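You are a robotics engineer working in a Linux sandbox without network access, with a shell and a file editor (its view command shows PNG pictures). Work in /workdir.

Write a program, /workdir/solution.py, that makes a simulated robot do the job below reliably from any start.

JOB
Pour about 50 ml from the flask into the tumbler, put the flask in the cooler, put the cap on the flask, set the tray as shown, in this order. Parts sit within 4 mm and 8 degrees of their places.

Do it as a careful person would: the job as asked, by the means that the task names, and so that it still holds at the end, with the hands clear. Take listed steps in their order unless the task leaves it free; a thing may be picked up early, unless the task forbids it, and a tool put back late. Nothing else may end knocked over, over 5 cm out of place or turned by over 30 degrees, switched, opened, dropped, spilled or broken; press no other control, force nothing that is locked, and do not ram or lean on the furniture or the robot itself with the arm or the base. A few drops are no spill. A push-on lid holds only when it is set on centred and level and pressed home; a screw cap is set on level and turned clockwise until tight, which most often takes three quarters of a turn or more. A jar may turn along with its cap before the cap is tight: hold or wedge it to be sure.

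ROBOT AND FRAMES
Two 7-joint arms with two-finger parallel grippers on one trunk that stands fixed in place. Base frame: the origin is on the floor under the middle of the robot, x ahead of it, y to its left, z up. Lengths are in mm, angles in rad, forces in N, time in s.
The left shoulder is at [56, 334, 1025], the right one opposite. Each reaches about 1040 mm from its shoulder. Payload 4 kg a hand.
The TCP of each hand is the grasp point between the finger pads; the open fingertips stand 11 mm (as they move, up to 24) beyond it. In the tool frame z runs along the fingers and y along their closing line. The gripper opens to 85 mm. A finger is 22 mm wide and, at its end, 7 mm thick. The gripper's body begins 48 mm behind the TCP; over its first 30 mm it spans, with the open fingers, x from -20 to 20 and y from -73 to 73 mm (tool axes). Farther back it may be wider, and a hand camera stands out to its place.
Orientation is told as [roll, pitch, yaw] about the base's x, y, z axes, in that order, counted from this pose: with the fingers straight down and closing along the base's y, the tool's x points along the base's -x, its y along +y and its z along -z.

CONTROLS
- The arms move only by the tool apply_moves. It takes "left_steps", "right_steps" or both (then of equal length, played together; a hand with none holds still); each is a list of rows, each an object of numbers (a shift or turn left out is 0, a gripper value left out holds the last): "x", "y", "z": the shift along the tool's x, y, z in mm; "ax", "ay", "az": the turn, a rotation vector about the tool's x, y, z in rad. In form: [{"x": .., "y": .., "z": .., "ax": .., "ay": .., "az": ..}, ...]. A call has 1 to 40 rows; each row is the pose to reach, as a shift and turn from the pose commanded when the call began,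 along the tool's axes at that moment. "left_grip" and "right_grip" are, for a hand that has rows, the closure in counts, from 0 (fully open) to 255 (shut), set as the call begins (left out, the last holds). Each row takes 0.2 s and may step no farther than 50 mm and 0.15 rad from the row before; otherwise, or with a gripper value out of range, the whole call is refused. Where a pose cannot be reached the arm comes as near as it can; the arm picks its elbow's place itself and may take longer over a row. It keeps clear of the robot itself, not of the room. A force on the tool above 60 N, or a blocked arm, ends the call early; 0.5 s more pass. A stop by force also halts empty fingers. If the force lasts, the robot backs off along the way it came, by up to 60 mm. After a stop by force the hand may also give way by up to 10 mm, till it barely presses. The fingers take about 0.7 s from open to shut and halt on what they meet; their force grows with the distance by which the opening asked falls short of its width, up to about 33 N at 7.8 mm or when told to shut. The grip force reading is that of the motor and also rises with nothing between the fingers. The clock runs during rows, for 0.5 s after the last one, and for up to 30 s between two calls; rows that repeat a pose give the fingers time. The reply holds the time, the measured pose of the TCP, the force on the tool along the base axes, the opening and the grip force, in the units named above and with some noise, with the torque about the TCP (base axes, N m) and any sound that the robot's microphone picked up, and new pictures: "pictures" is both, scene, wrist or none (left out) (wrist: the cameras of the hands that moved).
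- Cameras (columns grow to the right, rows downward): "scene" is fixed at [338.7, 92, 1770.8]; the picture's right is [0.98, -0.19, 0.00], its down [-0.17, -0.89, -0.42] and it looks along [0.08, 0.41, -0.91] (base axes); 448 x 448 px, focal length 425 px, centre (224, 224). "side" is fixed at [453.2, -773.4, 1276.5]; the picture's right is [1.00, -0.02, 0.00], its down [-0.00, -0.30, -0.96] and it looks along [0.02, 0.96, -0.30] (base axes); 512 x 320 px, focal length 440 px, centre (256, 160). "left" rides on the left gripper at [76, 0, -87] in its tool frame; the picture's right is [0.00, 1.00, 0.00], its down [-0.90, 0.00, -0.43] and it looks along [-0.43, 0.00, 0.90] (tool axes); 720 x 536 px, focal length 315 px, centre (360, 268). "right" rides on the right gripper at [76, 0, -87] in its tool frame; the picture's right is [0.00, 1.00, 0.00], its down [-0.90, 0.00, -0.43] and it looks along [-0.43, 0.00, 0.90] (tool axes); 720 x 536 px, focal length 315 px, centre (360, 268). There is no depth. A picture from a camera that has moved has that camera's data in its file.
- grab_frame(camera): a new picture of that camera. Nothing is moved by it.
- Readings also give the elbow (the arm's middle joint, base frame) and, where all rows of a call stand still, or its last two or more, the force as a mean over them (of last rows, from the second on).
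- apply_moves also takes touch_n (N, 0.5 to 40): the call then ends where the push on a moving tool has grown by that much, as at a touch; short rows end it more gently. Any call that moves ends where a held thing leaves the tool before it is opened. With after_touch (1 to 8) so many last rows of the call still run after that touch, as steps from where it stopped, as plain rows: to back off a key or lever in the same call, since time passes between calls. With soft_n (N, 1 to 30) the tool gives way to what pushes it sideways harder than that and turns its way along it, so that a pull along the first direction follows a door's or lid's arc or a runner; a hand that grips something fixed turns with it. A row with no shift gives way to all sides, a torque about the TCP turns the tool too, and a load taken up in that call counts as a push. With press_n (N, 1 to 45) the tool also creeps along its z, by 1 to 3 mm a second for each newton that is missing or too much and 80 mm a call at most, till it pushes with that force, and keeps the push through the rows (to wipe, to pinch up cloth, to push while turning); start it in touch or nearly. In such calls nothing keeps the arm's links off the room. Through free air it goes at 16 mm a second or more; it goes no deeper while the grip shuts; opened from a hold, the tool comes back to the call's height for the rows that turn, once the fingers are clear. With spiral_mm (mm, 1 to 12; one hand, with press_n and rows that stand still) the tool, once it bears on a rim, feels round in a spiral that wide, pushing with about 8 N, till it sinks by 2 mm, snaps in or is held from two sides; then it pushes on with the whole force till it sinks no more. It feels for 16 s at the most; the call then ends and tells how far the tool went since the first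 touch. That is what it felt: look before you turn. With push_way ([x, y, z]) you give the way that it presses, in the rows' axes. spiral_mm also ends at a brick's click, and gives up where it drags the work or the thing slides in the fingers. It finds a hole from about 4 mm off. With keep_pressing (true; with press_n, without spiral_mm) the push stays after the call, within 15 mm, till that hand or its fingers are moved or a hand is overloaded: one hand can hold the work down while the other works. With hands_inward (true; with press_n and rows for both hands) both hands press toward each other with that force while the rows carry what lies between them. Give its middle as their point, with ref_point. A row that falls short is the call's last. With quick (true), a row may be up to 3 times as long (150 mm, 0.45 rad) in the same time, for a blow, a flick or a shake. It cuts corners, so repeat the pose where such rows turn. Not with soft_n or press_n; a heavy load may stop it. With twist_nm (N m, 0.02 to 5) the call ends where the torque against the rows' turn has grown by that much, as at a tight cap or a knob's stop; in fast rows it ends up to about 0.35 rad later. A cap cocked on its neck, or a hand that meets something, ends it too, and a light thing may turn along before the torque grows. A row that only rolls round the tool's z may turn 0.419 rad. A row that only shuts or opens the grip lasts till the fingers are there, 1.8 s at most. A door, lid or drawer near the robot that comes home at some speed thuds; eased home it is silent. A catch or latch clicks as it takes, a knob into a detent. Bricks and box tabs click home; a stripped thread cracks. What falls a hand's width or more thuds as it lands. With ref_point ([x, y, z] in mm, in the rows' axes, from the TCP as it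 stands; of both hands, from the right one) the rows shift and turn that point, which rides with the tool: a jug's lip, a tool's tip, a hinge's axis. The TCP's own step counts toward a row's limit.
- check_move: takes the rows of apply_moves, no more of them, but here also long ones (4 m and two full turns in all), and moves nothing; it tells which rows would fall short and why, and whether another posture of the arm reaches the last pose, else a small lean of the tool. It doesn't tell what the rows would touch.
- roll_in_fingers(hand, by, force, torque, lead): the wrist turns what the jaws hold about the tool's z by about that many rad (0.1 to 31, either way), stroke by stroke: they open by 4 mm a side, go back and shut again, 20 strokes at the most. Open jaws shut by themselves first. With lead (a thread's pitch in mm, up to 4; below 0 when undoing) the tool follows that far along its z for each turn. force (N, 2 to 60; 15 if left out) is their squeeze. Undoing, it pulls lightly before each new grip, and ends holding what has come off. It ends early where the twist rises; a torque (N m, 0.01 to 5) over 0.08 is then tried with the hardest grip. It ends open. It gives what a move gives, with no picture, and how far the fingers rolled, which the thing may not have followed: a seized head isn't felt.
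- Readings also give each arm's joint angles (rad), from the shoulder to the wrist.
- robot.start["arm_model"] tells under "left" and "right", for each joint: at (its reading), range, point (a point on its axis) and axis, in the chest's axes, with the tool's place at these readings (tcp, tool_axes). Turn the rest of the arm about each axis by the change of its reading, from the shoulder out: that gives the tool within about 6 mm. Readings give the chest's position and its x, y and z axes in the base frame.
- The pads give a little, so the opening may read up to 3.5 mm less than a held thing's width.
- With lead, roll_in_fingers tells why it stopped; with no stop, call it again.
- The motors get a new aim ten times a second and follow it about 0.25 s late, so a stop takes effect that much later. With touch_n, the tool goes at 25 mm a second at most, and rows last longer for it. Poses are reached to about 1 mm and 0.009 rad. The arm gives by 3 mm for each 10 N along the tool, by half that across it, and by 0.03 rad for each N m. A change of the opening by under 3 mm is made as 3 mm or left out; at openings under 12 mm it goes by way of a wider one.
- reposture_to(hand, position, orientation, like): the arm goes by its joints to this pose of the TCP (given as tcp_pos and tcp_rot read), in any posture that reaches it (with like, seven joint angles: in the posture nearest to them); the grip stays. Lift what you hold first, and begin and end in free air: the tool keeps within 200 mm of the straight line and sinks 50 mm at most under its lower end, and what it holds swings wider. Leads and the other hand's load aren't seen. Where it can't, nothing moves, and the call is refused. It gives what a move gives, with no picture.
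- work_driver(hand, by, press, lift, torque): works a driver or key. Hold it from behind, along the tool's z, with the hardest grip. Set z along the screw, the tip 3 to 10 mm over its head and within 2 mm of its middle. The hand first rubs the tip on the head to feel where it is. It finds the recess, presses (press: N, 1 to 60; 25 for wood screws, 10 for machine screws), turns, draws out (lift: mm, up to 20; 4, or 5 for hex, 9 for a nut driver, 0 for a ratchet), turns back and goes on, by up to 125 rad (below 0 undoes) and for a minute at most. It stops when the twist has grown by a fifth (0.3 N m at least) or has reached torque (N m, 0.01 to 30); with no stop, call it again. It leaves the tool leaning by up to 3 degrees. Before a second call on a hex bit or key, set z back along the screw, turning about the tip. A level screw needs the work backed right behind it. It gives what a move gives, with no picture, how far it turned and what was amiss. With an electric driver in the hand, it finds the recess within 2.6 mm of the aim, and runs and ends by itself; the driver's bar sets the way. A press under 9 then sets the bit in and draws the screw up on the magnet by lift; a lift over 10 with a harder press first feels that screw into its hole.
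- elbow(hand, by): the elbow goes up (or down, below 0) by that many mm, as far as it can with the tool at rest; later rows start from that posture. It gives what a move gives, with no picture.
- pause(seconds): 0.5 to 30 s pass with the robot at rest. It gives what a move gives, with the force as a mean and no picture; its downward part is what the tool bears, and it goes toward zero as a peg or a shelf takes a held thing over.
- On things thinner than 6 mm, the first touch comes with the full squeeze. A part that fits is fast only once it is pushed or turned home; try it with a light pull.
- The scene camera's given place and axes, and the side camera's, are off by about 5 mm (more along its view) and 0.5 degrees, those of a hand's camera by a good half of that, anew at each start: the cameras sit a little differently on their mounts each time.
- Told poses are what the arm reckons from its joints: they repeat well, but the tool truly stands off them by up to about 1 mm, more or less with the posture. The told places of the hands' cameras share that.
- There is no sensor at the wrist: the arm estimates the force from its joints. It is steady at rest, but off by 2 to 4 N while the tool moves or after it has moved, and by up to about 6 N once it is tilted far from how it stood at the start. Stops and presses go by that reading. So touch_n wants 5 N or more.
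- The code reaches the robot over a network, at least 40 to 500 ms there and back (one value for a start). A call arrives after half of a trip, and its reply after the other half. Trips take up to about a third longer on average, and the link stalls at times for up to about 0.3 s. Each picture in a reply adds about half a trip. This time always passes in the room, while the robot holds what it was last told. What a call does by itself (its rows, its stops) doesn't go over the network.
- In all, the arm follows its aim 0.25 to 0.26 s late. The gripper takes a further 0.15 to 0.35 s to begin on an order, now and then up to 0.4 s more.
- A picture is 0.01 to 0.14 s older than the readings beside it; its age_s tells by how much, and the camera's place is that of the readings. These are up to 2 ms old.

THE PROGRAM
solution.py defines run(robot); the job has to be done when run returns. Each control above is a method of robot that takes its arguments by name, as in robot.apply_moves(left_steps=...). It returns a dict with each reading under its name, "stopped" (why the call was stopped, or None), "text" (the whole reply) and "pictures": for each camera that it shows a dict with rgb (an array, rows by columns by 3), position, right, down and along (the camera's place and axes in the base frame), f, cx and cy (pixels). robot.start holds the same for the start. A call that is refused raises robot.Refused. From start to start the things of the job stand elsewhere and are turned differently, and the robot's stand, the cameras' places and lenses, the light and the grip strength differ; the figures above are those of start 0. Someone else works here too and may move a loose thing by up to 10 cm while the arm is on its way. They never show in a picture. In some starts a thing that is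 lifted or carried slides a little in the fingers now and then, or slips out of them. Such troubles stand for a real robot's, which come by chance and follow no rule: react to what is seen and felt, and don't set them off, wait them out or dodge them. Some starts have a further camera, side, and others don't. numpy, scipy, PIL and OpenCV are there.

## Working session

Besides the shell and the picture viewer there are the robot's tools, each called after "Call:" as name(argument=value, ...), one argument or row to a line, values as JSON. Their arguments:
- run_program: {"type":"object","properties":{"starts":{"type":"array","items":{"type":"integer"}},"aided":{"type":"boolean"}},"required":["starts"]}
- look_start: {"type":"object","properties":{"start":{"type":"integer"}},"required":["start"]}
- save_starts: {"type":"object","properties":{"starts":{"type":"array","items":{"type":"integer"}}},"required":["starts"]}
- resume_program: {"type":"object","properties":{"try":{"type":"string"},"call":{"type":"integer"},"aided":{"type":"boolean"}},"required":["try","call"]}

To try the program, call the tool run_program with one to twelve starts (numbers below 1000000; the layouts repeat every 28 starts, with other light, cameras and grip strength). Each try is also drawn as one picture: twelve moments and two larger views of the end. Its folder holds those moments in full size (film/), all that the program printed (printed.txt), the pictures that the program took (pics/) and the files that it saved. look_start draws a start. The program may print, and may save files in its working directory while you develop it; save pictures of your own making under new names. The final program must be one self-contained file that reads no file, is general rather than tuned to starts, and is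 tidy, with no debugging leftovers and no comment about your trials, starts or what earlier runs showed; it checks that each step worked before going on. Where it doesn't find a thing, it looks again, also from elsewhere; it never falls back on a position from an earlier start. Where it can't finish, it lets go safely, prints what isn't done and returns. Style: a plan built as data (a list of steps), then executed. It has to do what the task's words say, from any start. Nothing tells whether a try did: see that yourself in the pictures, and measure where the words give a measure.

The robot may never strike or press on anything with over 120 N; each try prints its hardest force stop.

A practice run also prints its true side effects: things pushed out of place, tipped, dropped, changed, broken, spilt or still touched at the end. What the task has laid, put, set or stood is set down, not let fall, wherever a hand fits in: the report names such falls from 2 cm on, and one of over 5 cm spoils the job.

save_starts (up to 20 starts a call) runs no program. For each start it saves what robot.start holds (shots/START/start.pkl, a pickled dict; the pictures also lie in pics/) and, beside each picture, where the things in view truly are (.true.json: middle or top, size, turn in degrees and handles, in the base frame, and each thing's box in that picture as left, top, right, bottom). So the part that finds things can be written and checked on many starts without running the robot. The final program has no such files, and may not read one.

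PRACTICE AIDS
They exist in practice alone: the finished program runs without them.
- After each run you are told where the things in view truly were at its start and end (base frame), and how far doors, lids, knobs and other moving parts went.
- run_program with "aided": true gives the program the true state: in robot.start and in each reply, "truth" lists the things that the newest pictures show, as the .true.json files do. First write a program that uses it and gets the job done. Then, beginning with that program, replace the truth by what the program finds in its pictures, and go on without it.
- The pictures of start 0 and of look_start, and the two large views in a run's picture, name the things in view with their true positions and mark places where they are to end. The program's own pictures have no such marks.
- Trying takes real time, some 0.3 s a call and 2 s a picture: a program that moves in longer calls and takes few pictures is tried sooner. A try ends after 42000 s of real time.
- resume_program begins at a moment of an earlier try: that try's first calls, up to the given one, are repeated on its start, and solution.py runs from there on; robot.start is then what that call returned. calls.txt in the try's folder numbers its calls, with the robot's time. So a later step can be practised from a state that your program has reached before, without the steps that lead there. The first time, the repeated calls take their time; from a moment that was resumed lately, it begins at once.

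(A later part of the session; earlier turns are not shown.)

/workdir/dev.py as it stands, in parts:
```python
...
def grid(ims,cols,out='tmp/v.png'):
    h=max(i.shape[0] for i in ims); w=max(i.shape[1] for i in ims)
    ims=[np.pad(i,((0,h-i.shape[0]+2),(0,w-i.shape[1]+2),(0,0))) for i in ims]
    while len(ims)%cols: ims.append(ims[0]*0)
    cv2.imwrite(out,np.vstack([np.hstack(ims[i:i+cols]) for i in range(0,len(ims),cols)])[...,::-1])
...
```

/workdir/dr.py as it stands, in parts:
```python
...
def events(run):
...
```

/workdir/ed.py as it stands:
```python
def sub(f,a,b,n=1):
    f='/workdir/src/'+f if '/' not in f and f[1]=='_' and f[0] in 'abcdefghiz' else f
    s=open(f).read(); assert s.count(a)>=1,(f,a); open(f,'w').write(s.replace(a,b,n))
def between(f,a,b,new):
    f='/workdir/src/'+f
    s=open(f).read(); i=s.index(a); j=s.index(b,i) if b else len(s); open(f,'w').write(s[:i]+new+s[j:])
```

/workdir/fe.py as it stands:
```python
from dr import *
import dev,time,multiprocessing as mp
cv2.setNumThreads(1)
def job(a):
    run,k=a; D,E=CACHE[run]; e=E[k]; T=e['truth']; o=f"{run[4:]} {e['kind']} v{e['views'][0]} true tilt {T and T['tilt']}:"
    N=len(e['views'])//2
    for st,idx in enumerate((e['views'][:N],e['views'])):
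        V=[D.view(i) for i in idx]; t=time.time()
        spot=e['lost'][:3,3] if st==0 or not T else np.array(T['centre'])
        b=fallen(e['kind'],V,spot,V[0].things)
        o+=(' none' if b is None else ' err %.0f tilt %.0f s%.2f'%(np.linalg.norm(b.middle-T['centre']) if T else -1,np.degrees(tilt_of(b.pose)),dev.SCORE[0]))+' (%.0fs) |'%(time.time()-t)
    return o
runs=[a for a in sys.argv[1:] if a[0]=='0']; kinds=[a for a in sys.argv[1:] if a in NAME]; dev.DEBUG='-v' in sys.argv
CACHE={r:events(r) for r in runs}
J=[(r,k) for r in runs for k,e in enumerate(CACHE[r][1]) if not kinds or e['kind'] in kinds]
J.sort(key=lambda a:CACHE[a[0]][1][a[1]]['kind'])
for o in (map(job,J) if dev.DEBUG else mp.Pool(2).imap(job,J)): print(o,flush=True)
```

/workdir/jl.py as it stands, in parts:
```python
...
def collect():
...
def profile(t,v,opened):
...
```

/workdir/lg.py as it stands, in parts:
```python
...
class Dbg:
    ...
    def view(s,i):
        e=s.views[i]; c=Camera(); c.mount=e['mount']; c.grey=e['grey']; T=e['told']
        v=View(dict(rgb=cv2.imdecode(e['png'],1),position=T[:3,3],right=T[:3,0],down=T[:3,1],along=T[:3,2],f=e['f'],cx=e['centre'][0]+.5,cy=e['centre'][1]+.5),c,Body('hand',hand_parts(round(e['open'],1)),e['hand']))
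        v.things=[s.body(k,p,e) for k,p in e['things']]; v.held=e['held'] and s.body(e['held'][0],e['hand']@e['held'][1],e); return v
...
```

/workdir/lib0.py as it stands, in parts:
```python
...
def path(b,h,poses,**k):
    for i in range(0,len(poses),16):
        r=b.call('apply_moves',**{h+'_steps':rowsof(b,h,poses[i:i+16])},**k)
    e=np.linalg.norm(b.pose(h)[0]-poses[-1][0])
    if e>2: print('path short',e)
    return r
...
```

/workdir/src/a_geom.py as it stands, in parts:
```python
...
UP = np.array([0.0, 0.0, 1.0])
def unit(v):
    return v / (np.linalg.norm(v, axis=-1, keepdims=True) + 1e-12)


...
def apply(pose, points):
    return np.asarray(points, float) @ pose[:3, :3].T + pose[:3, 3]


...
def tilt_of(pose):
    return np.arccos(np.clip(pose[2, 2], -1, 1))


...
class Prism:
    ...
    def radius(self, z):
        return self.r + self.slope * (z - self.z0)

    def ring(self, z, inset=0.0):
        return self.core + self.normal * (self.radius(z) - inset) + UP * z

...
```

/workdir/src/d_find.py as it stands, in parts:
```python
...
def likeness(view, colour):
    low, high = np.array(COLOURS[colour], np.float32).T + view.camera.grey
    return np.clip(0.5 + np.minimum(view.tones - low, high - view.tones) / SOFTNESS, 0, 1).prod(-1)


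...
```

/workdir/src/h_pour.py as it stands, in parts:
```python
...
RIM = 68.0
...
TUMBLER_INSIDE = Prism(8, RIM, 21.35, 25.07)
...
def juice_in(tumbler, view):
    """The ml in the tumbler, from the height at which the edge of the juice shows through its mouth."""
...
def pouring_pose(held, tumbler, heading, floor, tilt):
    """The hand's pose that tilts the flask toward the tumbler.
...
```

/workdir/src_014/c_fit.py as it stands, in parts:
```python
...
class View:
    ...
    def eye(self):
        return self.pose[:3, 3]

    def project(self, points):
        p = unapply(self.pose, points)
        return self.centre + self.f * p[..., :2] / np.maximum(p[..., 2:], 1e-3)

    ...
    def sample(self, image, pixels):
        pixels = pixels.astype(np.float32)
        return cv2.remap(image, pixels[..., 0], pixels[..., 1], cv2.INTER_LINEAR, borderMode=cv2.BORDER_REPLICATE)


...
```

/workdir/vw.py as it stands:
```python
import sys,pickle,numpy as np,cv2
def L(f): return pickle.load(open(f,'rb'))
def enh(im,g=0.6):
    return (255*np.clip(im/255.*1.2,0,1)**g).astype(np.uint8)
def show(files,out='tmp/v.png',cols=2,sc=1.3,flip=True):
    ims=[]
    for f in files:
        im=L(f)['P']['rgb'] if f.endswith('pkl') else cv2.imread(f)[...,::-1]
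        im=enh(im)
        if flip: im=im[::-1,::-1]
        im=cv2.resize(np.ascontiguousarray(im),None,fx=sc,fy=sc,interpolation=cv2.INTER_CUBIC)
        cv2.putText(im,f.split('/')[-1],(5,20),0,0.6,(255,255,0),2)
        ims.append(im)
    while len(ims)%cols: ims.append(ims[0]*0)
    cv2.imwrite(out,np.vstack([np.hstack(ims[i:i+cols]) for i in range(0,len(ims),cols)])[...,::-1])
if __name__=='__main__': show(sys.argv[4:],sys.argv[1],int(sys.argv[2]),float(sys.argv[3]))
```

View /workdir/tmp/v.png

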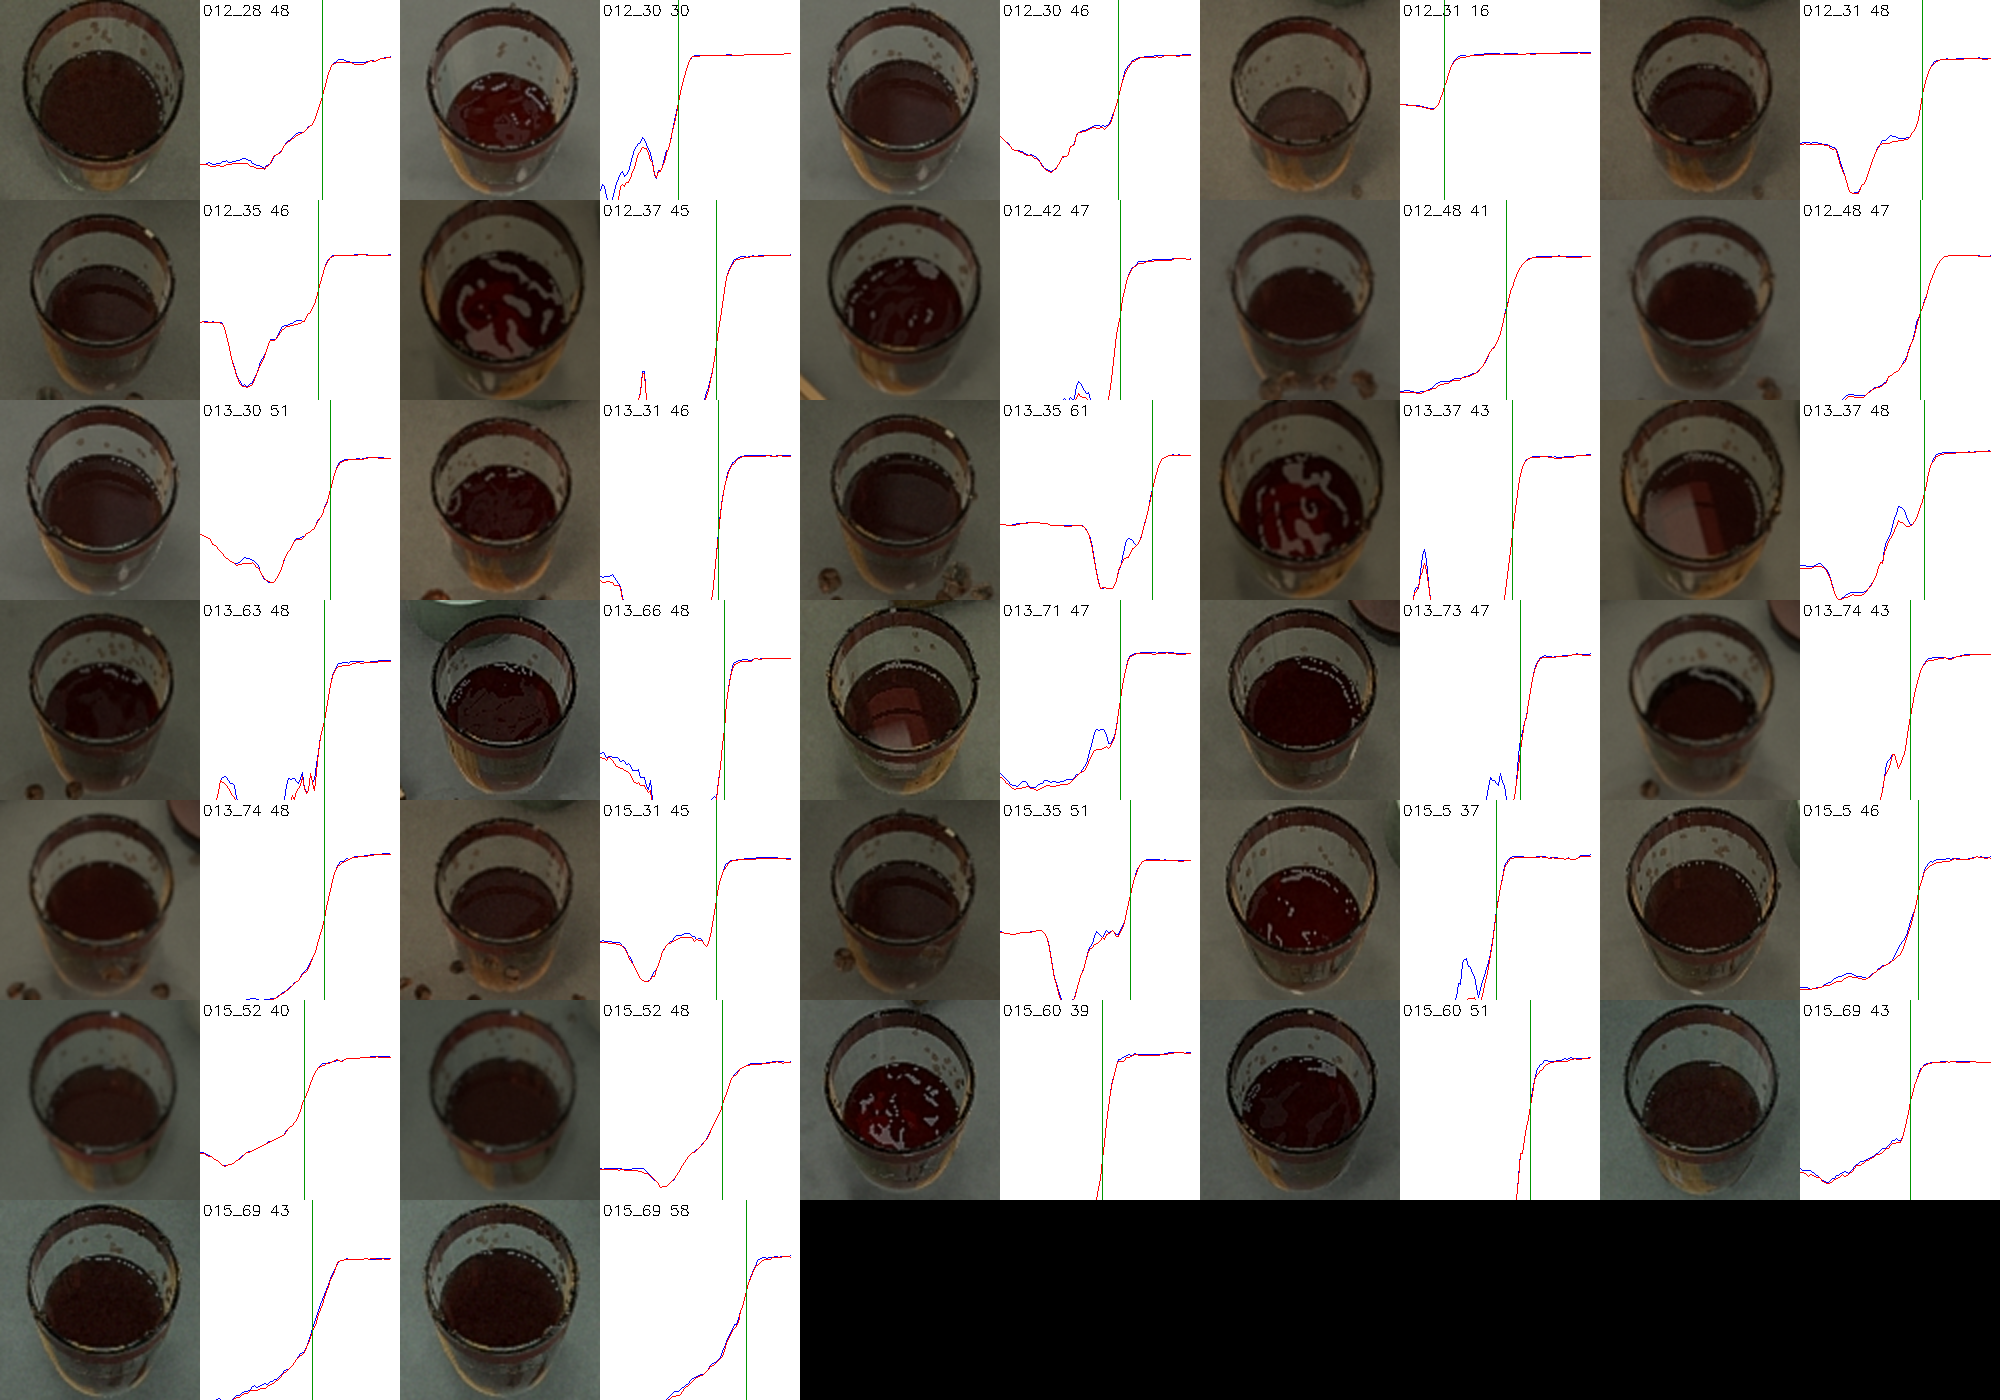

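```bash
cd /workdir && python3 - <<'E'
from lg import *
rows=[]
for r in ('012_start48','013_start74','013_start35','015_start31'):
    D=Dbg(r); idx=[i for i,v in enumerate(D.views) if 'aim_flask' in v['by'] and 'watch' in v['by']]
    ims=[]
    for i in (idx[0],idx[-1]):
        v=D.view(i); t=[b for b in v.things if b.kind=='tumbler'][0]
        c=v.project(t.pos+UP*10).astype(int)
        im=np.pad(v.rgb,((100,100),(100,100),(0,0)))[c[1]+10:c[1]+190,c[0]+10:c[0]+190]
        ims.append(cv2.resize((255*(im/255.)**.7).astype(np.uint8),(450,450),interpolation=cv2.INTER_CUBIC))
    rows.append(np.vstack(ims))
cv2.imwrite('tmp/v.png',np.hstack(rows)[...,::-1])
E
ls runs/015_start31; grep -rhi "spil\|spilt" runs/01[2-5]_*/*.txt | head
```

```text
calls.txt
dbg.pkl
film
film.png
pics
printed.txt
solution.py
```

View /workdir/tmp/v.png

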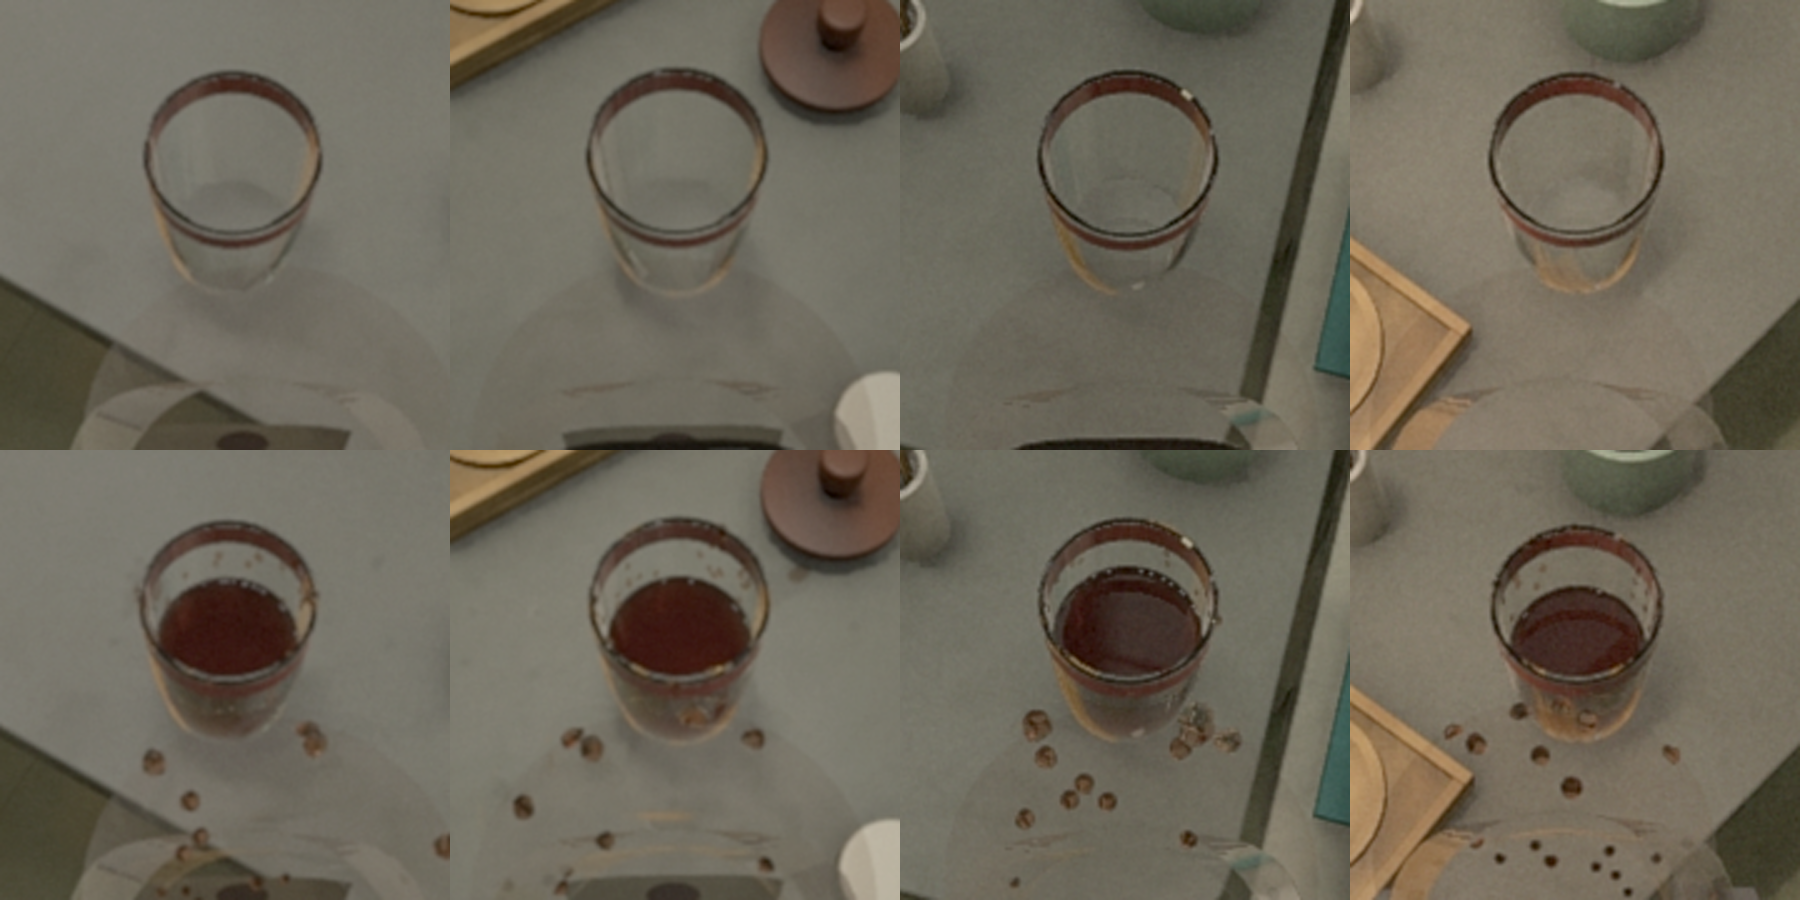

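```bash
cd /workdir && cp -r src src_015 && cat > jl2.py <<'E'
from jl import *
import io,contextlib
def new(tumbler,view):
    levels = np.arange(TUMBLER_INSIDE.z0, 54, 0.25)
    dark = np.clip((view.camera.grey - view.tones) @ np.float32([1, -1, 0]), 0, 1.1).astype(np.float32)
    contrast = []
    for level in levels:
        edge = apply(tumbler.pose, TUMBLER_INSIDE.ring(level))
        mouth = edge + (view.eye - edge) * (RIM - level) / (view.eye[2] - edge[:, 2:])
        seen = np.linalg.norm((mouth - tumbler.pos)[:, :2], axis=1) < 23
        rings = apply(tumbler.pose, [TUMBLER_INSIDE.ring(level, inset) for inset in (1.2, 0.5, -0.5, -1.2)])
        contrast.append(((0.5, 0.5, -0.5, -0.5) @ view.sample(dark, view.project(rings)))[seen].sum() / (seen.sum() + 4))
    level = levels[np.argmax(contrast)]
    return level,max(contrast)
for r,i,v,t,s in collect():
    with contextlib.redirect_stdout(io.StringIO()) as f: ml=juice_in(t,v)
    L,P=profile(t,v,0); top=np.median(P[L>48]); k=np.nonzero((P<top-.5)&(L<52))[0]
    print(r[:3],r[9:],f.getvalue().split()[2::2],'new %.2f %.2f'%new(t,v),'thr',L[k[-1]]+.25 if len(k) else None,'%.2f'%s, 'ang %.0f'%np.degrees(np.arccos(unit(v.eye-t.pos-UP*40)[2])))
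E
python3 jl2.py
```

```text
012 28 ['19.0', '0.01'] new 17.25 0.01 thr None 0.72 ang 19
012 28 ['38.5', '0.53'] new 39.00 0.63 thr 39.25 0.69 ang 19
012 30 ['12.5', '0.01'] new 9.00 0.01 thr None 0.75 ang 23
012 30 ['27.5', '0.59'] new 28.25 0.67 thr 28.75 0.73 ang 23
012 30 ['37.5', '0.54'] new 38.00 0.67 thr 38.75 0.71 ang 23
012 31 ['19.0', '0.01'] new 17.00 0.00 thr None 0.74 ang 25
012 31 ['19.0', '0.42'] new 19.25 0.56 thr 19.75 0.72 ang 25
012 31 ['38.5', '0.53'] new 39.25 0.60 thr 39.25 0.75 ang 25
012 35 ['12.5', '0.01'] new 13.00 0.01 thr None 0.73 ang 25
012 35 ['37.5', '0.52'] new 37.75 0.66 thr 38.25 0.76 ang 25
012 37 ['15.0', '0.01'] new 21.25 0.00 thr None 0.72 ang 20
012 37 ['37.0', '0.67'] new 39.00 0.65 thr 39.25 0.69 ang 20
012 42 ['14.5', '0.01'] new 20.50 0.00 thr None 0.72 ang 23
012 42 ['38.0', '0.63'] new 39.50 0.59 thr 39.25 0.73 ang 23
012 48 ['8.0', '0.03'] new 8.00 0.00 thr None 0.67 ang 26
012 48 ['34.5', '0.50'] new 36.00 0.58 thr 36.25 0.63 ang 26
012 48 ['38.0', '0.47'] new 40.25 0.57 thr 40.75 0.63 ang 26
013 30 ['11.5', '0.01'] new 29.00 0.00 thr None 0.76 ang 23
013 30 ['40.5', '0.50'] new 40.75 0.62 thr 40.75 0.75 ang 23
013 31 ['20.5', '0.01'] new 18.25 0.01 thr None 0.75 ang 25
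013 31 ['37.5', '0.69'] new 39.25 0.65 thr 39.25 0.74 ang 25
013 35 ['14.5', '0.01'] new 12.75 0.01 thr None 0.75 ang 25
013 35 ['46.0', '0.56'] new 46.25 0.67 thr 46.75 0.72 ang 25
013 37 ['15.0', '0.01'] new 35.00 0.00 thr None 0.72 ang 20
013 37 ['36.0', '0.78'] new 37.25 0.72 thr 37.75 0.70 ang 20
013 37 ['39.0', '0.59'] new 39.50 0.68 thr 39.75 0.67 ang 20
013 63 ['13.0', '0.01'] new 13.25 0.02 thr None 0.73 ang 26
013 63 ['39.0', '0.61'] new 40.25 0.61 thr 40.25 0.74 ang 26
013 66 ['18.0', '0.01'] new 18.25 0.00 thr None 0.78 ang 25
013 66 ['39.0', '0.72'] new 40.00 0.68 thr 40.25 0.72 ang 25
013 71 ['8.5', '0.02'] new 8.00 0.00 thr None 0.77 ang 23
013 71 ['38.0', '0.70'] new 38.50 0.75 thr 38.75 0.74 ang 23
013 73 ['9.5', '0.02'] new 47.25 0.00 thr None 0.77 ang 22
013 73 ['38.0', '0.66'] new 40.50 0.63 thr 41.25 0.71 ang 23
013 74 ['9.5', '0.02'] new 8.00 0.02 thr None 0.65 ang 26
013 74 ['35.5', '0.61'] new 36.75 0.63 thr 37.25 0.67 ang 26
013 74 ['39.0', '0.58'] new 40.50 0.66 thr 41.25 0.66 ang 26
015 31 ['21.0', '0.01'] new 21.25 0.00 thr None 0.73 ang 25
015 31 ['37.0', '0.58'] new 37.75 0.63 thr 37.75 0.73 ang 26
015 35 ['13.0', '0.01'] new 13.50 0.01 thr None 0.76 ang 25
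015 35 ['40.5', '0.55'] new 41.00 0.64 thr 41.25 0.73 ang 26
015 5 ['9.0', '0.02'] new 8.00 0.00 thr None 0.73 ang 22
015 5 ['32.0', '0.72'] new 33.00 0.70 thr 33.25 0.70 ang 22
015 5 ['37.5', '0.59'] new 37.75 0.70 thr 38.25 0.72 ang 22
015 52 ['17.5', '0.01'] new 17.75 0.01 thr None 0.67 ang 22
015 52 ['34.0', '0.42'] new 34.75 0.53 thr 35.75 0.68 ang 22
015 52 ['38.5', '0.46'] new 39.50 0.53 thr 40.25 0.68 ang 22
015 60 ['21.0', '0.01'] new 19.50 0.01 thr None 0.74 ang 22
015 60 ['33.5', '0.77'] new 35.25 0.68 thr 36.25 0.75 ang 22
015 60 ['40.5', '0.61'] new 41.25 0.63 thr 41.25 0.73 ang 22
015 69 ['9.0', '0.03'] new 8.25 0.01 thr None 0.76 ang 23
015 69 ['35.5', '0.57'] new 36.25 0.65 thr 36.25 0.72 ang 23
015 69 ['36.0', '0.43'] new 40.25 0.50 thr 40.25 0.68 ang 23
015 69 ['44.5', '0.54'] new 44.75 0.65 thr 45.25 0.72 ang 23
```

```bash
cd /workdir && python3 - <<'E'
from ed import *
between('h_pour.py','def juice_in(','def pouring_pose(','''def juice_in(tumbler, view):
    """The ml in the tumbler, from the height at which the edge of the juice shows through its mouth."""
    levels = np.arange(TUMBLER_INSIDE.z0, 54, 0.25)
    dark = np.clip((view.camera.grey - view.tones) @ (1, -1, 0), 0, 1.1).astype(np.float32)
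    contrast = []
    for level in levels:
        rings = apply(tumbler.pose, [TUMBLER_INSIDE.ring(level, inset) for inset in (1.2, 0.5, -0.5, -1.2)])
        edge = rings.mean(0)
        mouth = edge + (view.eye - edge) * (RIM - level) / (view.eye[2] - edge[:, 2:])
        seen = np.linalg.norm((mouth - tumbler.pos)[:, :2], axis=1) < 23
        change = (0.5, 0.5, -0.5, -0.5) @ view.sample(dark, view.project(rings))
        contrast.append(change[seen].sum() / (seen.sum() + 4))
    level = levels[np.argmax(contrast)]
    area = np.pi * TUMBLER_INSIDE.radius((level + levels[0]) / 2) ** 2
    return area * (level - levels[0]) / 1000 if max(contrast) > 0.2 else 0.0


''')
E
python3 - <<'E'
import sys; sys.path.insert(0,'/workdir')
from lg import *
import glob,os
for r in sorted(glob.glob('runs/01[2-5]_*')):
    r=r[5:]
    if not os.path.exists(f'runs/{r}/dbg.pkl'): continue
    D=Dbg(r); L=D.log
    for i,e in enumerate(L):
        if 'press' in e['by'] and e['opt'].get('touch_n'):
            top=L[i-1]['pose'][2,3]-12
            o=f"{r[:3]} {r[9:]} n{i} lean {180-np.degrees(tilt_of(e['pose'])):.0f} z{e['pose'][2,3]:.0f} touch {e['pose'][2,3]-top:.1f} {e['extra'].get('heard','')}|"
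            k=i+1
            while 'press_n' in L[k]['opt']:
                d=L[k]['pose'][:3,3]-e['pose'][:3,3]; o+=f" {L[k]['opt']['press_n']}: xy{np.hypot(*d[:2]):.1f} z{d[2]:.1f} F{L[k]['force'][2]:.0f} {L[k]['extra'].get('heard','')}{'STOP' if L[k]['extra'].get('stopped') else ''}"; k+=1
            print(o)
E
```

```text
012 28 n87 lean 0 z915 touch -1.0 | 15: xy0.1 z-0.8 F15  25: xy0.8 z-1.8 F24 snap
012 28 n215 lean 0 z833 touch -2.5 | 15: xy1.0 z-1.4 F15 snap
012 28 n309 lean 0 z949 touch -1.8 | 15: xy0.4 z-1.3 F14 snap
012 30 n115 lean 0 z915 touch -2.0 | 15: xy1.0 z-0.5 F16  25: xy1.3 z-1.5 F25 snap
012 30 n243 lean 0 z833 touch -2.2 | 15: xy0.4 z-0.9 F14 snap
012 31 n464 lean 9 z916 touch -0.5 | 15: xy1.7 z-1.5 F16 snap
012 31 n597 lean 0 z834 touch -2.5 | 15: xy0.5 z-0.1 F14 
012 31 n720 lean 17 z950 touch -2.4 | 15: xy2.1 z-0.2 F15  25: xy2.5 z-0.9 F25 snap
012 35 n100 lean 9 z916 touch -1.1 | 15: xy2.4 z-0.2 F16  25: xy3.3 z-1.3 F25 snap
012 35 n234 lean 0 z833 touch -3.3 | 15: xy0.2 z-1.0 F15 snap
012 37 n89 lean 0 z914 touch -2.2 | 15: xy0.7 z-0.4 F16  25: xy1.3 z-1.2 F25 snap
012 42 n100 lean 0 z914 touch -1.6 | 15: xy0.3 z-1.6 F14 snap
012 42 n233 lean 0 z833 touch -3.1 | 15: xy0.5 z-1.0 F16 snap
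012 42 n320 lean 0 z948 touch -2.3 | 15: xy0.6 z-0.1 F16  25: xy1.1 z-1.5 F23 snap
012 48 n126 lean 0 z916 touch 0.1 | 15: xy1.8 z-0.2 F15  25: xy1.3 z-1.4 F25 snap
012 48 n266 lean 0 z834 touch -1.4 | 15: xy0.5 z-1.2 F15 snap
012 48 n444 lean 17 z951 touch -1.5 | 15: xy3.0 z-0.2 F15  25: xy2.0 z-0.8 F25 snap
013 30 n112 lean 0 z914 touch -2.4 | 15: xy0.4 z-0.5 F16  25: xy1.3 z-1.5 F25 snap
013 30 n246 lean 0 z833 touch -2.9 snap| 15: xy0.1 z-0.1 F14 
013 30 n363 lean 0 z949 touch -1.7 | 15: xy1.2 z-0.2 F14  25: xy2.6 z-0.6 F25  35: xy0.4 z-1.6 F35 snap
013 31 n103 lean 9 z916 touch -1.3 | 15: xy1.9 z-1.2 F15 snap
013 31 n242 lean 0 z834 touch -2.4 | 15: xy0.6 z-1.3 F14 snap
013 35 n102 lean 9 z915 touch -1.5 | 15: xy1.5 z-0.3 F14  25: xy2.8 z-1.2 F25 snap
013 35 n242 lean 0 z833 touch -2.9 | 15: xy0.3 z-0.9 F14 snap
013 35 n336 lean 17 z951 touch -2.0 | 15: xy2.4 z-0.4 F14  25: xy3.9 z-0.5 F25  35: xy5.1 z-1.4 F35 snap
013 37 n94 lean 0 z914 touch -1.9 | 15: xy0.5 z-0.5 F15  25: xy0.1 z-1.6 F25 snap
013 37 n233 lean 0 z833 touch -3.3 | 15: xy0.3 z-1.3 F14 snap
013 37 n324 lean 0 z948 touch -1.7 | 15: xy0.9 z-0.2 F15  25: xy0.4 z-1.2 F25 snap
013 63 n107 lean 9 z916 touch -1.2 | 15: xy0.9 z-0.4 F15  25: xy2.0 z-1.6 F24 snap
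013 63 n247 lean 0 z833 touch -3.4 | 15: xy0.2 z-0.9 F15 snap
013 63 n341 lean 17 z950 touch -3.0 | 15: xy2.4 z-0.5 F15  25: xy4.4 z-0.8 F25  35: xy3.7 z-1.7 F36 snap
013 66 n100 lean 0 z915 touch -1.3 | 15: xy0.6 z-0.3 F15  25: xy1.4 z-0.6 F25  35: xy1.5 z-1.5 F35 snap
013 66 n247 lean 0 z834 touch -2.0 | 15: xy1.0 z-1.4 F15 snap
013 66 n341 lean 9 z950 touch -1.9 | 15: xy2.0 z-0.1 F15  25: xy1.3 z-1.1 F25 snap
013 71 n101 lean 18 z917 touch -1.0 | 15: xy0.4 z-0.3 F16  25: xy2.4 z-1.1 F25 snap
013 71 n241 lean 0 z833 touch -2.7 | 15: xy0.2 z-1.1 F14 snap
013 71 n335 lean 18 z950 touch -2.1 | 15: xy0.9 z-0.9 F15 snap
013 73 n102 lean 0 z915 touch -2.4 | 15: xy1.2 z-0.5 F15  25: xy1.9 z-1.5 F25 snap
013 73 n242 lean 0 z833 touch -2.6 snap| 15: xy0.2 z-0.1 F16 
013 73 n337 lean 9 z949 touch -2.8 | 15: xy0.2 z-1.3 F16 snap
013 74 n107 lean 9 z916 touch -1.8 | 15: xy1.8 z-0.1 F16  25: xy1.9 z-1.4 F25 snap
013 74 n247 lean 0 z833 touch -2.6 | 15: xy0.5 z-1.2 F14 snap
013 74 n345 lean 17 z950 touch -2.4 | 15: xy0.9 z-1.3 F15 snap
015 35 n885 lean 0 z833 touch -2.7 | 15: xy1.1 z-1.3 F13 snap
015 5 n411 lean 0 z833 touch -2.6 | 15: xy0.1 z-1.1 F15 snap
015 52 n411 lean 0 z839 touch 3.8 | 15: xy1.1 z-0.5 F15  25: xy1.5 z-0.7 F25  35: xy2.6 z-1.2 F34  45: xy3.4 z-1.5 F46 
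015 69 n362 lean 0 z853 touch 11.9 | 15: xy1.9 z-0.6 F15  25: xy3.6 z-1.1 F26  35: xy5.8 z-2.0 F34  45: xy7.1 z-15.7 F-0 STOP
015 69 n687 lean 9 z950 touch -4.7 | 15: xy2.1 z-0.2 F15  25: xy0.9 z-1.0 F25 snap
```

```bash
cd /workdir && cat dev.py | head -30; time python3 fe.py 015_start{52,60,69,31,35,5} stirrer handle; python3 dr.py 015_start{52,60,69,31,35,5} | grep -E "stirrer|handle"
```

```text
import glob,pickle,os
exec(''.join(open(f).read() for f in sorted(glob.glob('/workdir/src/*.py'))),globals())
from vw import L,enh
def loadview(f,mounts):
    d=L(f); st=d['st']; P=d['P']
    h=min(('left','right'),key=lambda h:np.linalg.norm(np.array(st[h+'_tcp_pos'])-P['position']))
    v=View(P,mounts[h],Body('hand',hand_parts(st[h+'_grip_width']),tool_pose(st,h))); v.name=f; v.side=h; v.truth=d.get('truth')
    return v
def overlay(v,bodies,others=(),sc=2,crop=None,match=None,flip=False):
    im=cv2.resize(enh(v.rgb),None,fx=sc,fy=sc,interpolation=cv2.INTER_CUBIC); allp=[]
    for b in bodies:
        if b.kind=='hand': px=v.project(b.lines(v.eye)[:,:3]); w=np.ones(len(px))
        else:
            t=Trace(v,b,[o for o in others if o is not b],3); px=t.pixels
            if not len(t): continue
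            o,w=t.match(1.5); w=w*(np.abs(o)<1)
        allp.append(px)
        for p,k in zip(px,w):
            if np.abs(p).max()<5000: cv2.circle(im,tuple(np.round(((p+.5)*sc-.5)*16).astype(int).tolist()),14,(0,255,0) if k>.5 else (255,0,255),-1,cv2.LINE_AA,4)
    if crop:
        p=np.vstack(allp or [np.array([[360,280.]])]); c=((p.min(0)+p.max(0))/2*sc).astype(int); im=cv2.getRectSubPix(im,(crop,crop) if np.isscalar(crop) else crop,tuple(map(float,c)))
    return im[::-1,::-1].copy() if flip else im
def grid(ims,cols,out='tmp/v.png'):
    h=max(i.shape[0] for i in ims); w=max(i.shape[1] for i in ims)
    ims=[np.pad(i,((0,h-i.shape[0]+2),(0,w-i.shape[1]+2),(0,0))) for i in ims]
    while len(ims)%cols: ims.append(ims[0]*0)
    cv2.imwrite(out,np.vstack([np.hstack(ims[i:i+cols]) for i in range(0,len(ims),cols)])[...,::-1])
np.set_printoptions(precision=2,suppress=True,linewidth=160)
import copy
class Sub(Body):
start52 handle v162 true tilt 107: none (10s) | none (19s) |
start60 handle v209 true tilt 0: none (11s) | none (21s) |
start69 handle v133 true tilt 90: err 8 tilt 95 s0.63 (10s) | err 230 tilt 130 s0.59 (21s) |
start31 handle v153 true tilt 121: err 243 tilt 107 s0.63 (12s) | err 172 tilt 128 s0.56 (25s) |
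start35 handle v393 true tilt 107: none (13s) | err 13 tilt 102 s0.59 (24s) |
start5 handle v129 true tilt 66: none (12s) | none (28s) |
start52 stirrer v130 true tilt 88: err 1 tilt 87 s1.13 (5s) | err 1 tilt 87 s1.10 (9s) |
start52 stirrer v146 true tilt 88: err 2 tilt 88 s1.05 (6s) | err 1 tilt 88 s1.03 (10s) |
start60 stirrer v127 true tilt 88: err 2 tilt 88 s1.05 (6s) | err 2 tilt 87 s1.05 (9s) |
start60 stirrer v150 true tilt 88: err 2 tilt 87 s1.11 (6s) | err 2 tilt 88 s1.02 (10s) |
start69 stirrer v103 true tilt 87: err 1 tilt 86 s1.12 (6s) | err 1 tilt 87 s1.09 (10s) |
start69 stirrer v121 true tilt 1: err 2 tilt 1 s1.11 (5s) | err 2 tilt 1 s1.13 (9s) |
start31 stirrer v121 true tilt 89: err 3 tilt 87 s1.06 (6s) | err 2 tilt 88 s1.06 (10s) |
start31 stirrer v137 true tilt 88: err 2 tilt 87 s1.07 (6s) | err 1 tilt 86 s0.96 (10s) |
start35 stirrer v278 true tilt 1: err 2 tilt 2 s1.12 (6s) | err 2 tilt 2 s1.12 (10s) |
start35 stirrer v377 true tilt 1: err 326 tilt 91 s1.11 (6s) | none (8s) |
start5 stirrer v120 true tilt 88: err 1 tilt 86 s1.07 (6s) | err 1 tilt 88 s1.10 (8s) |
start52 stirrer 130 6 from 127 ([588.0, -296.0, 745.0], 'tilt', 88, 'off 129', 'tray', [-199.0, -9.0])
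start52 stirrer 146 6 from 126 ([632.0, -301.0, 745.0], 'tilt', 88, 'off 33', 'tray', [-221.0, 29.0])
start52 handle 162 6 from 61 ([540.0, -375.0, 774.0], 'tilt', 107, 'off 100', 'tray', [-109.0, -3.0])
start60 stirrer 127 6 from 127 ([620.0, 150.0, 745.0], 'tilt', 88, 'off 34', 'tray', [-210.0, -8.0])
start60 stirrer 150 6 from 130 ([648.0, -65.0, 753.0], 'tilt', 88, 'off 58', 'tray', [7.0, -18.0])
start60 handle 209 6 from 113 ([620.0, 305.0, 833.0], 'tilt', 0, 'off 56', 'tray', [-362.0, 21.0])
start69 stirrer 103 6 from 127 ([670.0, 69.0, 769.0], 'tilt', 87, 'off 72', 'tray', [-100.0, 32.0])
start69 stirrer 121 6 from 128 ([540.0, 246.0, 799.0], 'tilt', 1, 'off 23', 'tray', [-270.0, -108.0])
start69 handle 133 6 from 112 ([588.0, 72.0, 757.0], 'tilt', 90, 'off 185', 'tray', [-99.0, -50.0])
start31 stirrer 121 6 from 126 ([601.0, 74.0, 760.0], 'tilt', 89, 'off 55', 'tray', [-165.0, -22.0])
start31 stirrer 137 6 from 127 ([706.0, 144.0, 745.0], 'tilt', 88, 'off 47', 'tray', [-218.0, 92.0])
start31 handle 153 6 from 113 ([599.0, -82.0, 816.0], 'tilt', 121, 'off 73', 'tray', [-10.0, -48.0])
start35 stirrer 278 6 from 118 ([669.0, 294.0, 799.0], 'tilt', 1, 'off 0', 'tray', [-328.0, 8.0])
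start35 stirrer 377 6 from 177 ([669.0, 294.0, 799.0], 'tilt', 1, 'off 288', 'tray', [-328.0, 9.0])
start35 handle 393 6 from 114 ([670.0, -113.0, 794.0], 'tilt', 107, 'off 80', 'tray', [79.0, 9.0])
start5 stirrer 120 6 from 129 ([669.0, -212.0, 745.0], 'tilt', 88, 'off 173', 'tray', [117.0, 99.0])
start5 handle 129 6 from 113 ([573.0, -57.0, 791.0], 'tilt', 66, 'off 37', 'tray', [-38.0, 4.0])
real	3m10.520s
user	6m6.073s
sys	0m6.873s
```

```bash
cd /workdir && for f in runs/01[23]_*/printed.txt; do echo "$f: $(grep -E 'again|Stopped|Error' $f | head -3 | cut -c1-150 | tr '\n' '|')"; done; cat sl.py | head -30
```

```text
runs/012_start28/printed.txt: 
runs/012_start30/printed.txt: far stirrer: the hand did not arrive (out of reach); trying again|far stirrer: there is no clear way for the hand; trying again|Stopped: there is no clear way for the hand. Not done: far stirrer, near stirrer, handle.|
runs/012_start31/printed.txt: flask in the cooler: the flask does not go into its seat; trying again|flask in the cooler: the flask does not go into its seat; trying again|far stirrer: the stirrer does not sit in its place; trying again|
runs/012_start35/printed.txt: toothpick pot: the picks does not sit in its place; trying again|handle: the handle is not in the fingers; trying again|KeyError: 'handle'|
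runs/012_start37/printed.txt: cup on the far saucer: there is no clear way for the hand; trying again|cup on the far saucer: no hand can get at the cup; trying again|cup on the far saucer: no hand can get at the cup; trying again|
runs/012_start42/printed.txt: 
runs/012_start48/printed.txt: 
runs/012_start52/printed.txt: juice into the tumbler: there is no clear way for the hand; trying again|juice into the tumbler: there is no clear way for the hand; trying again|juice into the tumbler: there is no clear way for the hand; trying again|
runs/013_start30/printed.txt: far stirrer: the stirrer does not sit in its place; trying again|
runs/013_start31/printed.txt: near stirrer: the hand did not arrive (stopped in row 16 (left hand): the held thing left the tool; the commanded pose is now the measured one); tryin|near stirrer: the stirrer is not to be seen; trying again|near stirrer: the stirrer is not to be seen; trying again|
runs/013_start35/printed.txt: 
runs/013_start37/printed.txt: 
runs/013_start52/printed.txt: juice into the tumbler: no hand can get at the flask; trying again|juice into the tumbler: there is no clear way for the hand; trying again|juice into the tumbler: there is no clear way for the hand; trying again|
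runs/013_start60/printed.txt: juice into the tumbler: reposture_to was refused: it found no way there; nothing moved; trying again|juice into the tumbler: there is no clear way for the hand; trying again|juice into the tumbler: there is no clear way for the hand; trying again|
runs/013_start63/printed.txt: 
runs/013_start66/printed.txt: 
runs/013_start69/printed.txt: juice into the tumbler: reposture_to was refused: it found no way there; nothing moved; trying again|juice into the tumbler: there is no clear way for the hand; trying again|juice into the tumbler: there is no clear way for the hand; trying again|
runs/013_start71/printed.txt: 
runs/013_start73/printed.txt: 
runs/013_start74/printed.txt: 
from lg import *
TN={v:k for k,v in NAMES.items()}
def slides(r):
    D=Dbg(r); o=[]
    # held intervals
    i=0; V=D.views
    while i<len(V):
        if not V[i]['held']: i+=1; continue
        k=V[i]['held'][0]; j=i
        while j+1<len(V) and V[j+1]['held'] and V[j+1]['held'][0]==k: j+=1
        a=max(n for n in range(V[i]['n']) if 'grip' in D.log[n]['by'] and 'close_on' in D.log[n]['by']); last=None; ev=[]
        for e in D.log[a:V[j]['n']+1]:
            T=[t for t in e['truth'] or [] if t['name']==TN[k]]
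            if not T or e['control']!='apply_moves': continue
            t=min(T,key=lambda t:np.linalg.norm(t['centre']-e['pose'][:3,3])); p=unapply(e['pose'],t['centre'])
            if last is None: R=upright(0,0,0,heading_of(e['pose']))[:3,:3].T@e['pose'][:3,:3]; last=p
            if np.linalg.norm(p-last)>2.2: ev.append(f"#{e['n']}{[x for x in e['by'] if x in('close_on','travel','seat','dip')][-1:]}{(R@(p-last)).round().astype(int).tolist()}t{t.get('tilt')}".replace("'","").replace(' ','')); last=p
        if ev: o.append(k+' '+' '.join(ev[:5]))
        i=j+1
    print(r,' | '.join(o))
for r in sys.argv[1:]: slides(r)
```

```bash
cd /workdir && python3 - <<'E'
from lg import *
for r,name in (('012_start35','carrying handle'),('013_start31','drink stirrer')):
    D=Dbg(r); L=D.log
    n=[e['n'] for e in L if 'left the tool' in str(e['extra']) or (e['open']<2 and 'press' not in e['by'] and e['control']=='apply_moves' and 'travel' in e['by'] and 'seat' in e['by'])][0]
    print(r,n)
    for e in L[n-7:n+6]:
        T=[(t['centre'],t['tilt']) for t in e['truth'] or [] if t['name']==name]
        print(e['n'],e['control'][:5],e['by'][-4:-1],e['rows'],e['t'],e['pose'][:3,3],e['open'],str(e['extra'])[:80],T)
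E
```

```text
012_start35 351
344 check ['go', 'travel', '<genexpr>'] 21 None [637.2   1.4 895.5] 20.4 {} [([648.0, 336.0, 833.0], 0)]
345 apply ['go', 'travel', 'follow'] 16 612.0 [646.1 340.8 957.3] 32.6 {} [([648.0, 336.0, 833.0], 0)]
346 grab_ ['fetch', 'take', 'view'] 0 None [646.1 340.8 957.3] 32.6 {} [([648.0, 336.0, 833.0], 0)]
347 apply ['take', 'move', 'follow'] 2 613.7 [646.2 340.  958.2] 32.6 {} [([648.0, 336.0, 833.0], 0)]
348 apply ['take', 'move', 'follow'] 10 616.4 [646.7 340.7 922.3] 32.6 {} [([648.0, 336.0, 833.0], 0)]
349 grab_ ['take', 'close_on', 'view'] 0 None [646.7 340.7 922.3] 32.6 {} [([648.0, 336.0, 833.0], 0)]
350 apply ['take', 'close_on', 'grip'] 1 618.1 [646.9 340.6 922.8] 20.7 {} [([648.0, 336.0, 833.0], 1)]
351 apply ['rise', 'move', 'follow'] 8 620.4 [646.  340.5 967.6] 0.0 {'stopped': 'stopped in row 8 (left hand): the held thing left the tool; the com [([664.0, 280.0, 829.0], 50)]
352 apply ['rise', 'move', 'follow'] 6 622.3 [ 646.2  340.5 1028.1] 0.0 {} [([682.0, 259.0, 762.0], 93)]
353 check ['go', 'travel', '<genexpr>'] 8 None [ 646.2  340.5 1028.1] 0.0 {} [([682.0, 259.0, 762.0], 93)]
354 apply ['go', 'travel', 'follow'] 5 624.2 [591.6 339.9 967.2] 84.4 {} [([682.0, 259.0, 762.0], 93)]
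355 grab_ ['find', 'look', 'view'] 0 None [591.6 339.9 967.2] 84.4 {} [([682.0, 259.0, 762.0], 93)]
013_start31 302
295 apply ['take', 'move', 'follow'] 2 582.2 [690.5 209.9 892.6] 24.5 {} [([665.0, -45.0, 802.0], 1), ([690.0, 210.0, 799.0], 0)]
296 apply ['take', 'move', 'follow'] 9 584.8 [690.8 210.2 858.1] 24.5 {} [([665.0, -45.0, 802.0], 1), ([690.0, 210.0, 799.0], 0)]
297 grab_ ['take', 'close_on', 'view'] 0 None [690.8 210.2 858.1] 24.5 {} [([665.0, -45.0, 802.0], 1), ([690.0, 210.0, 799.0], 0)]
298 apply ['take', 'close_on', 'grip'] 1 586.8 [690.9 210.1 858.5] 12.4 {} [([665.0, -45.0, 802.0], 1), ([690.0, 210.0, 799.0], 0)]
299 apply ['rise', 'move', 'follow'] 8 589.2 [690.7 209.9 903.7] 12.4 {} [([665.0, -45.0, 802.0], 1), ([690.0, 209.0, 844.0], 0)]
300 grab_ ['close_on', 'watch', 'view'] 0 None [690.7 209.9 903.7] 12.4 {} [([665.0, -45.0, 802.0], 1), ([690.0, 209.0, 844.0], 0)]
301 check ['go', 'travel', '<genexpr>'] 20 None [690.7 209.9 903.7] 12.4 {} [([665.0, -45.0, 802.0], 1), ([690.0, 209.0, 844.0], 0)]
302 apply ['go', 'travel', 'follow'] 35 595.6 [659.6  94.2 979.7] 0.0 {'stopped': 'stopped in row 16 (left hand): the held thing left the tool; the co [([665.0, -45.0, 802.0], 0), ([666.0, 98.0, 757.0], 76)]
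303 apply ['rise', 'move', 'follow'] 6 597.5 [ 660.    94.  1039.7] 0.0 {} [([665.0, -45.0, 802.0], 0), ([666.0, 98.0, 756.0], 75)]
304 check ['go', 'travel', '<genexpr>'] 9 None [ 660.    94.  1039.7] 0.0 {} [([665.0, -45.0, 802.0], 0), ([666.0, 98.0, 756.0], 75)]
305 apply ['go', 'travel', 'follow'] 7 599.9 [604.5  98.9 966. ] 84.8 {} [([665.0, -45.0, 802.0], 0), ([666.0, 98.0, 756.0], 75)]
306 grab_ ['find', 'look', 'view'] 0 None [604.5  98.9 966. ] 84.8 {} [([665.0, -45.0, 802.0], 0), ([666.0, 98.0, 756.0], 75)]
307 check ['go', 'travel', '<genexpr>'] 11 None [604.5  98.9 966. ] 84.8 {} [([665.0, -45.0, 802.0], 0), ([666.0, 98.0, 756.0], 75)]
```

```bash
cd /workdir && python3 - <<'E'
from dr import *
ims=[]
for r in (52,60,69,31,35,5):
    D,E=events(f'015_start{r}')
    e=[e for e in E if e['kind']=='handle'][0]
    for i in e['views'][:3]:
        v=D.view(i); c=v.project(np.array(e['truth']['centre']))
        im=enh(v.rgb).copy(); m=likeness(v,'brown')
        im=cv2.getRectSubPix(im,(330,300),tuple(map(float,c))); m=cv2.getRectSubPix(m.astype(np.float32),(330,300),tuple(map(float,c)))
        ims+=[im,(np.dstack([m]*3)*255).astype(np.uint8)]
grid(ims,6)
E
```

```text
(no output)
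```

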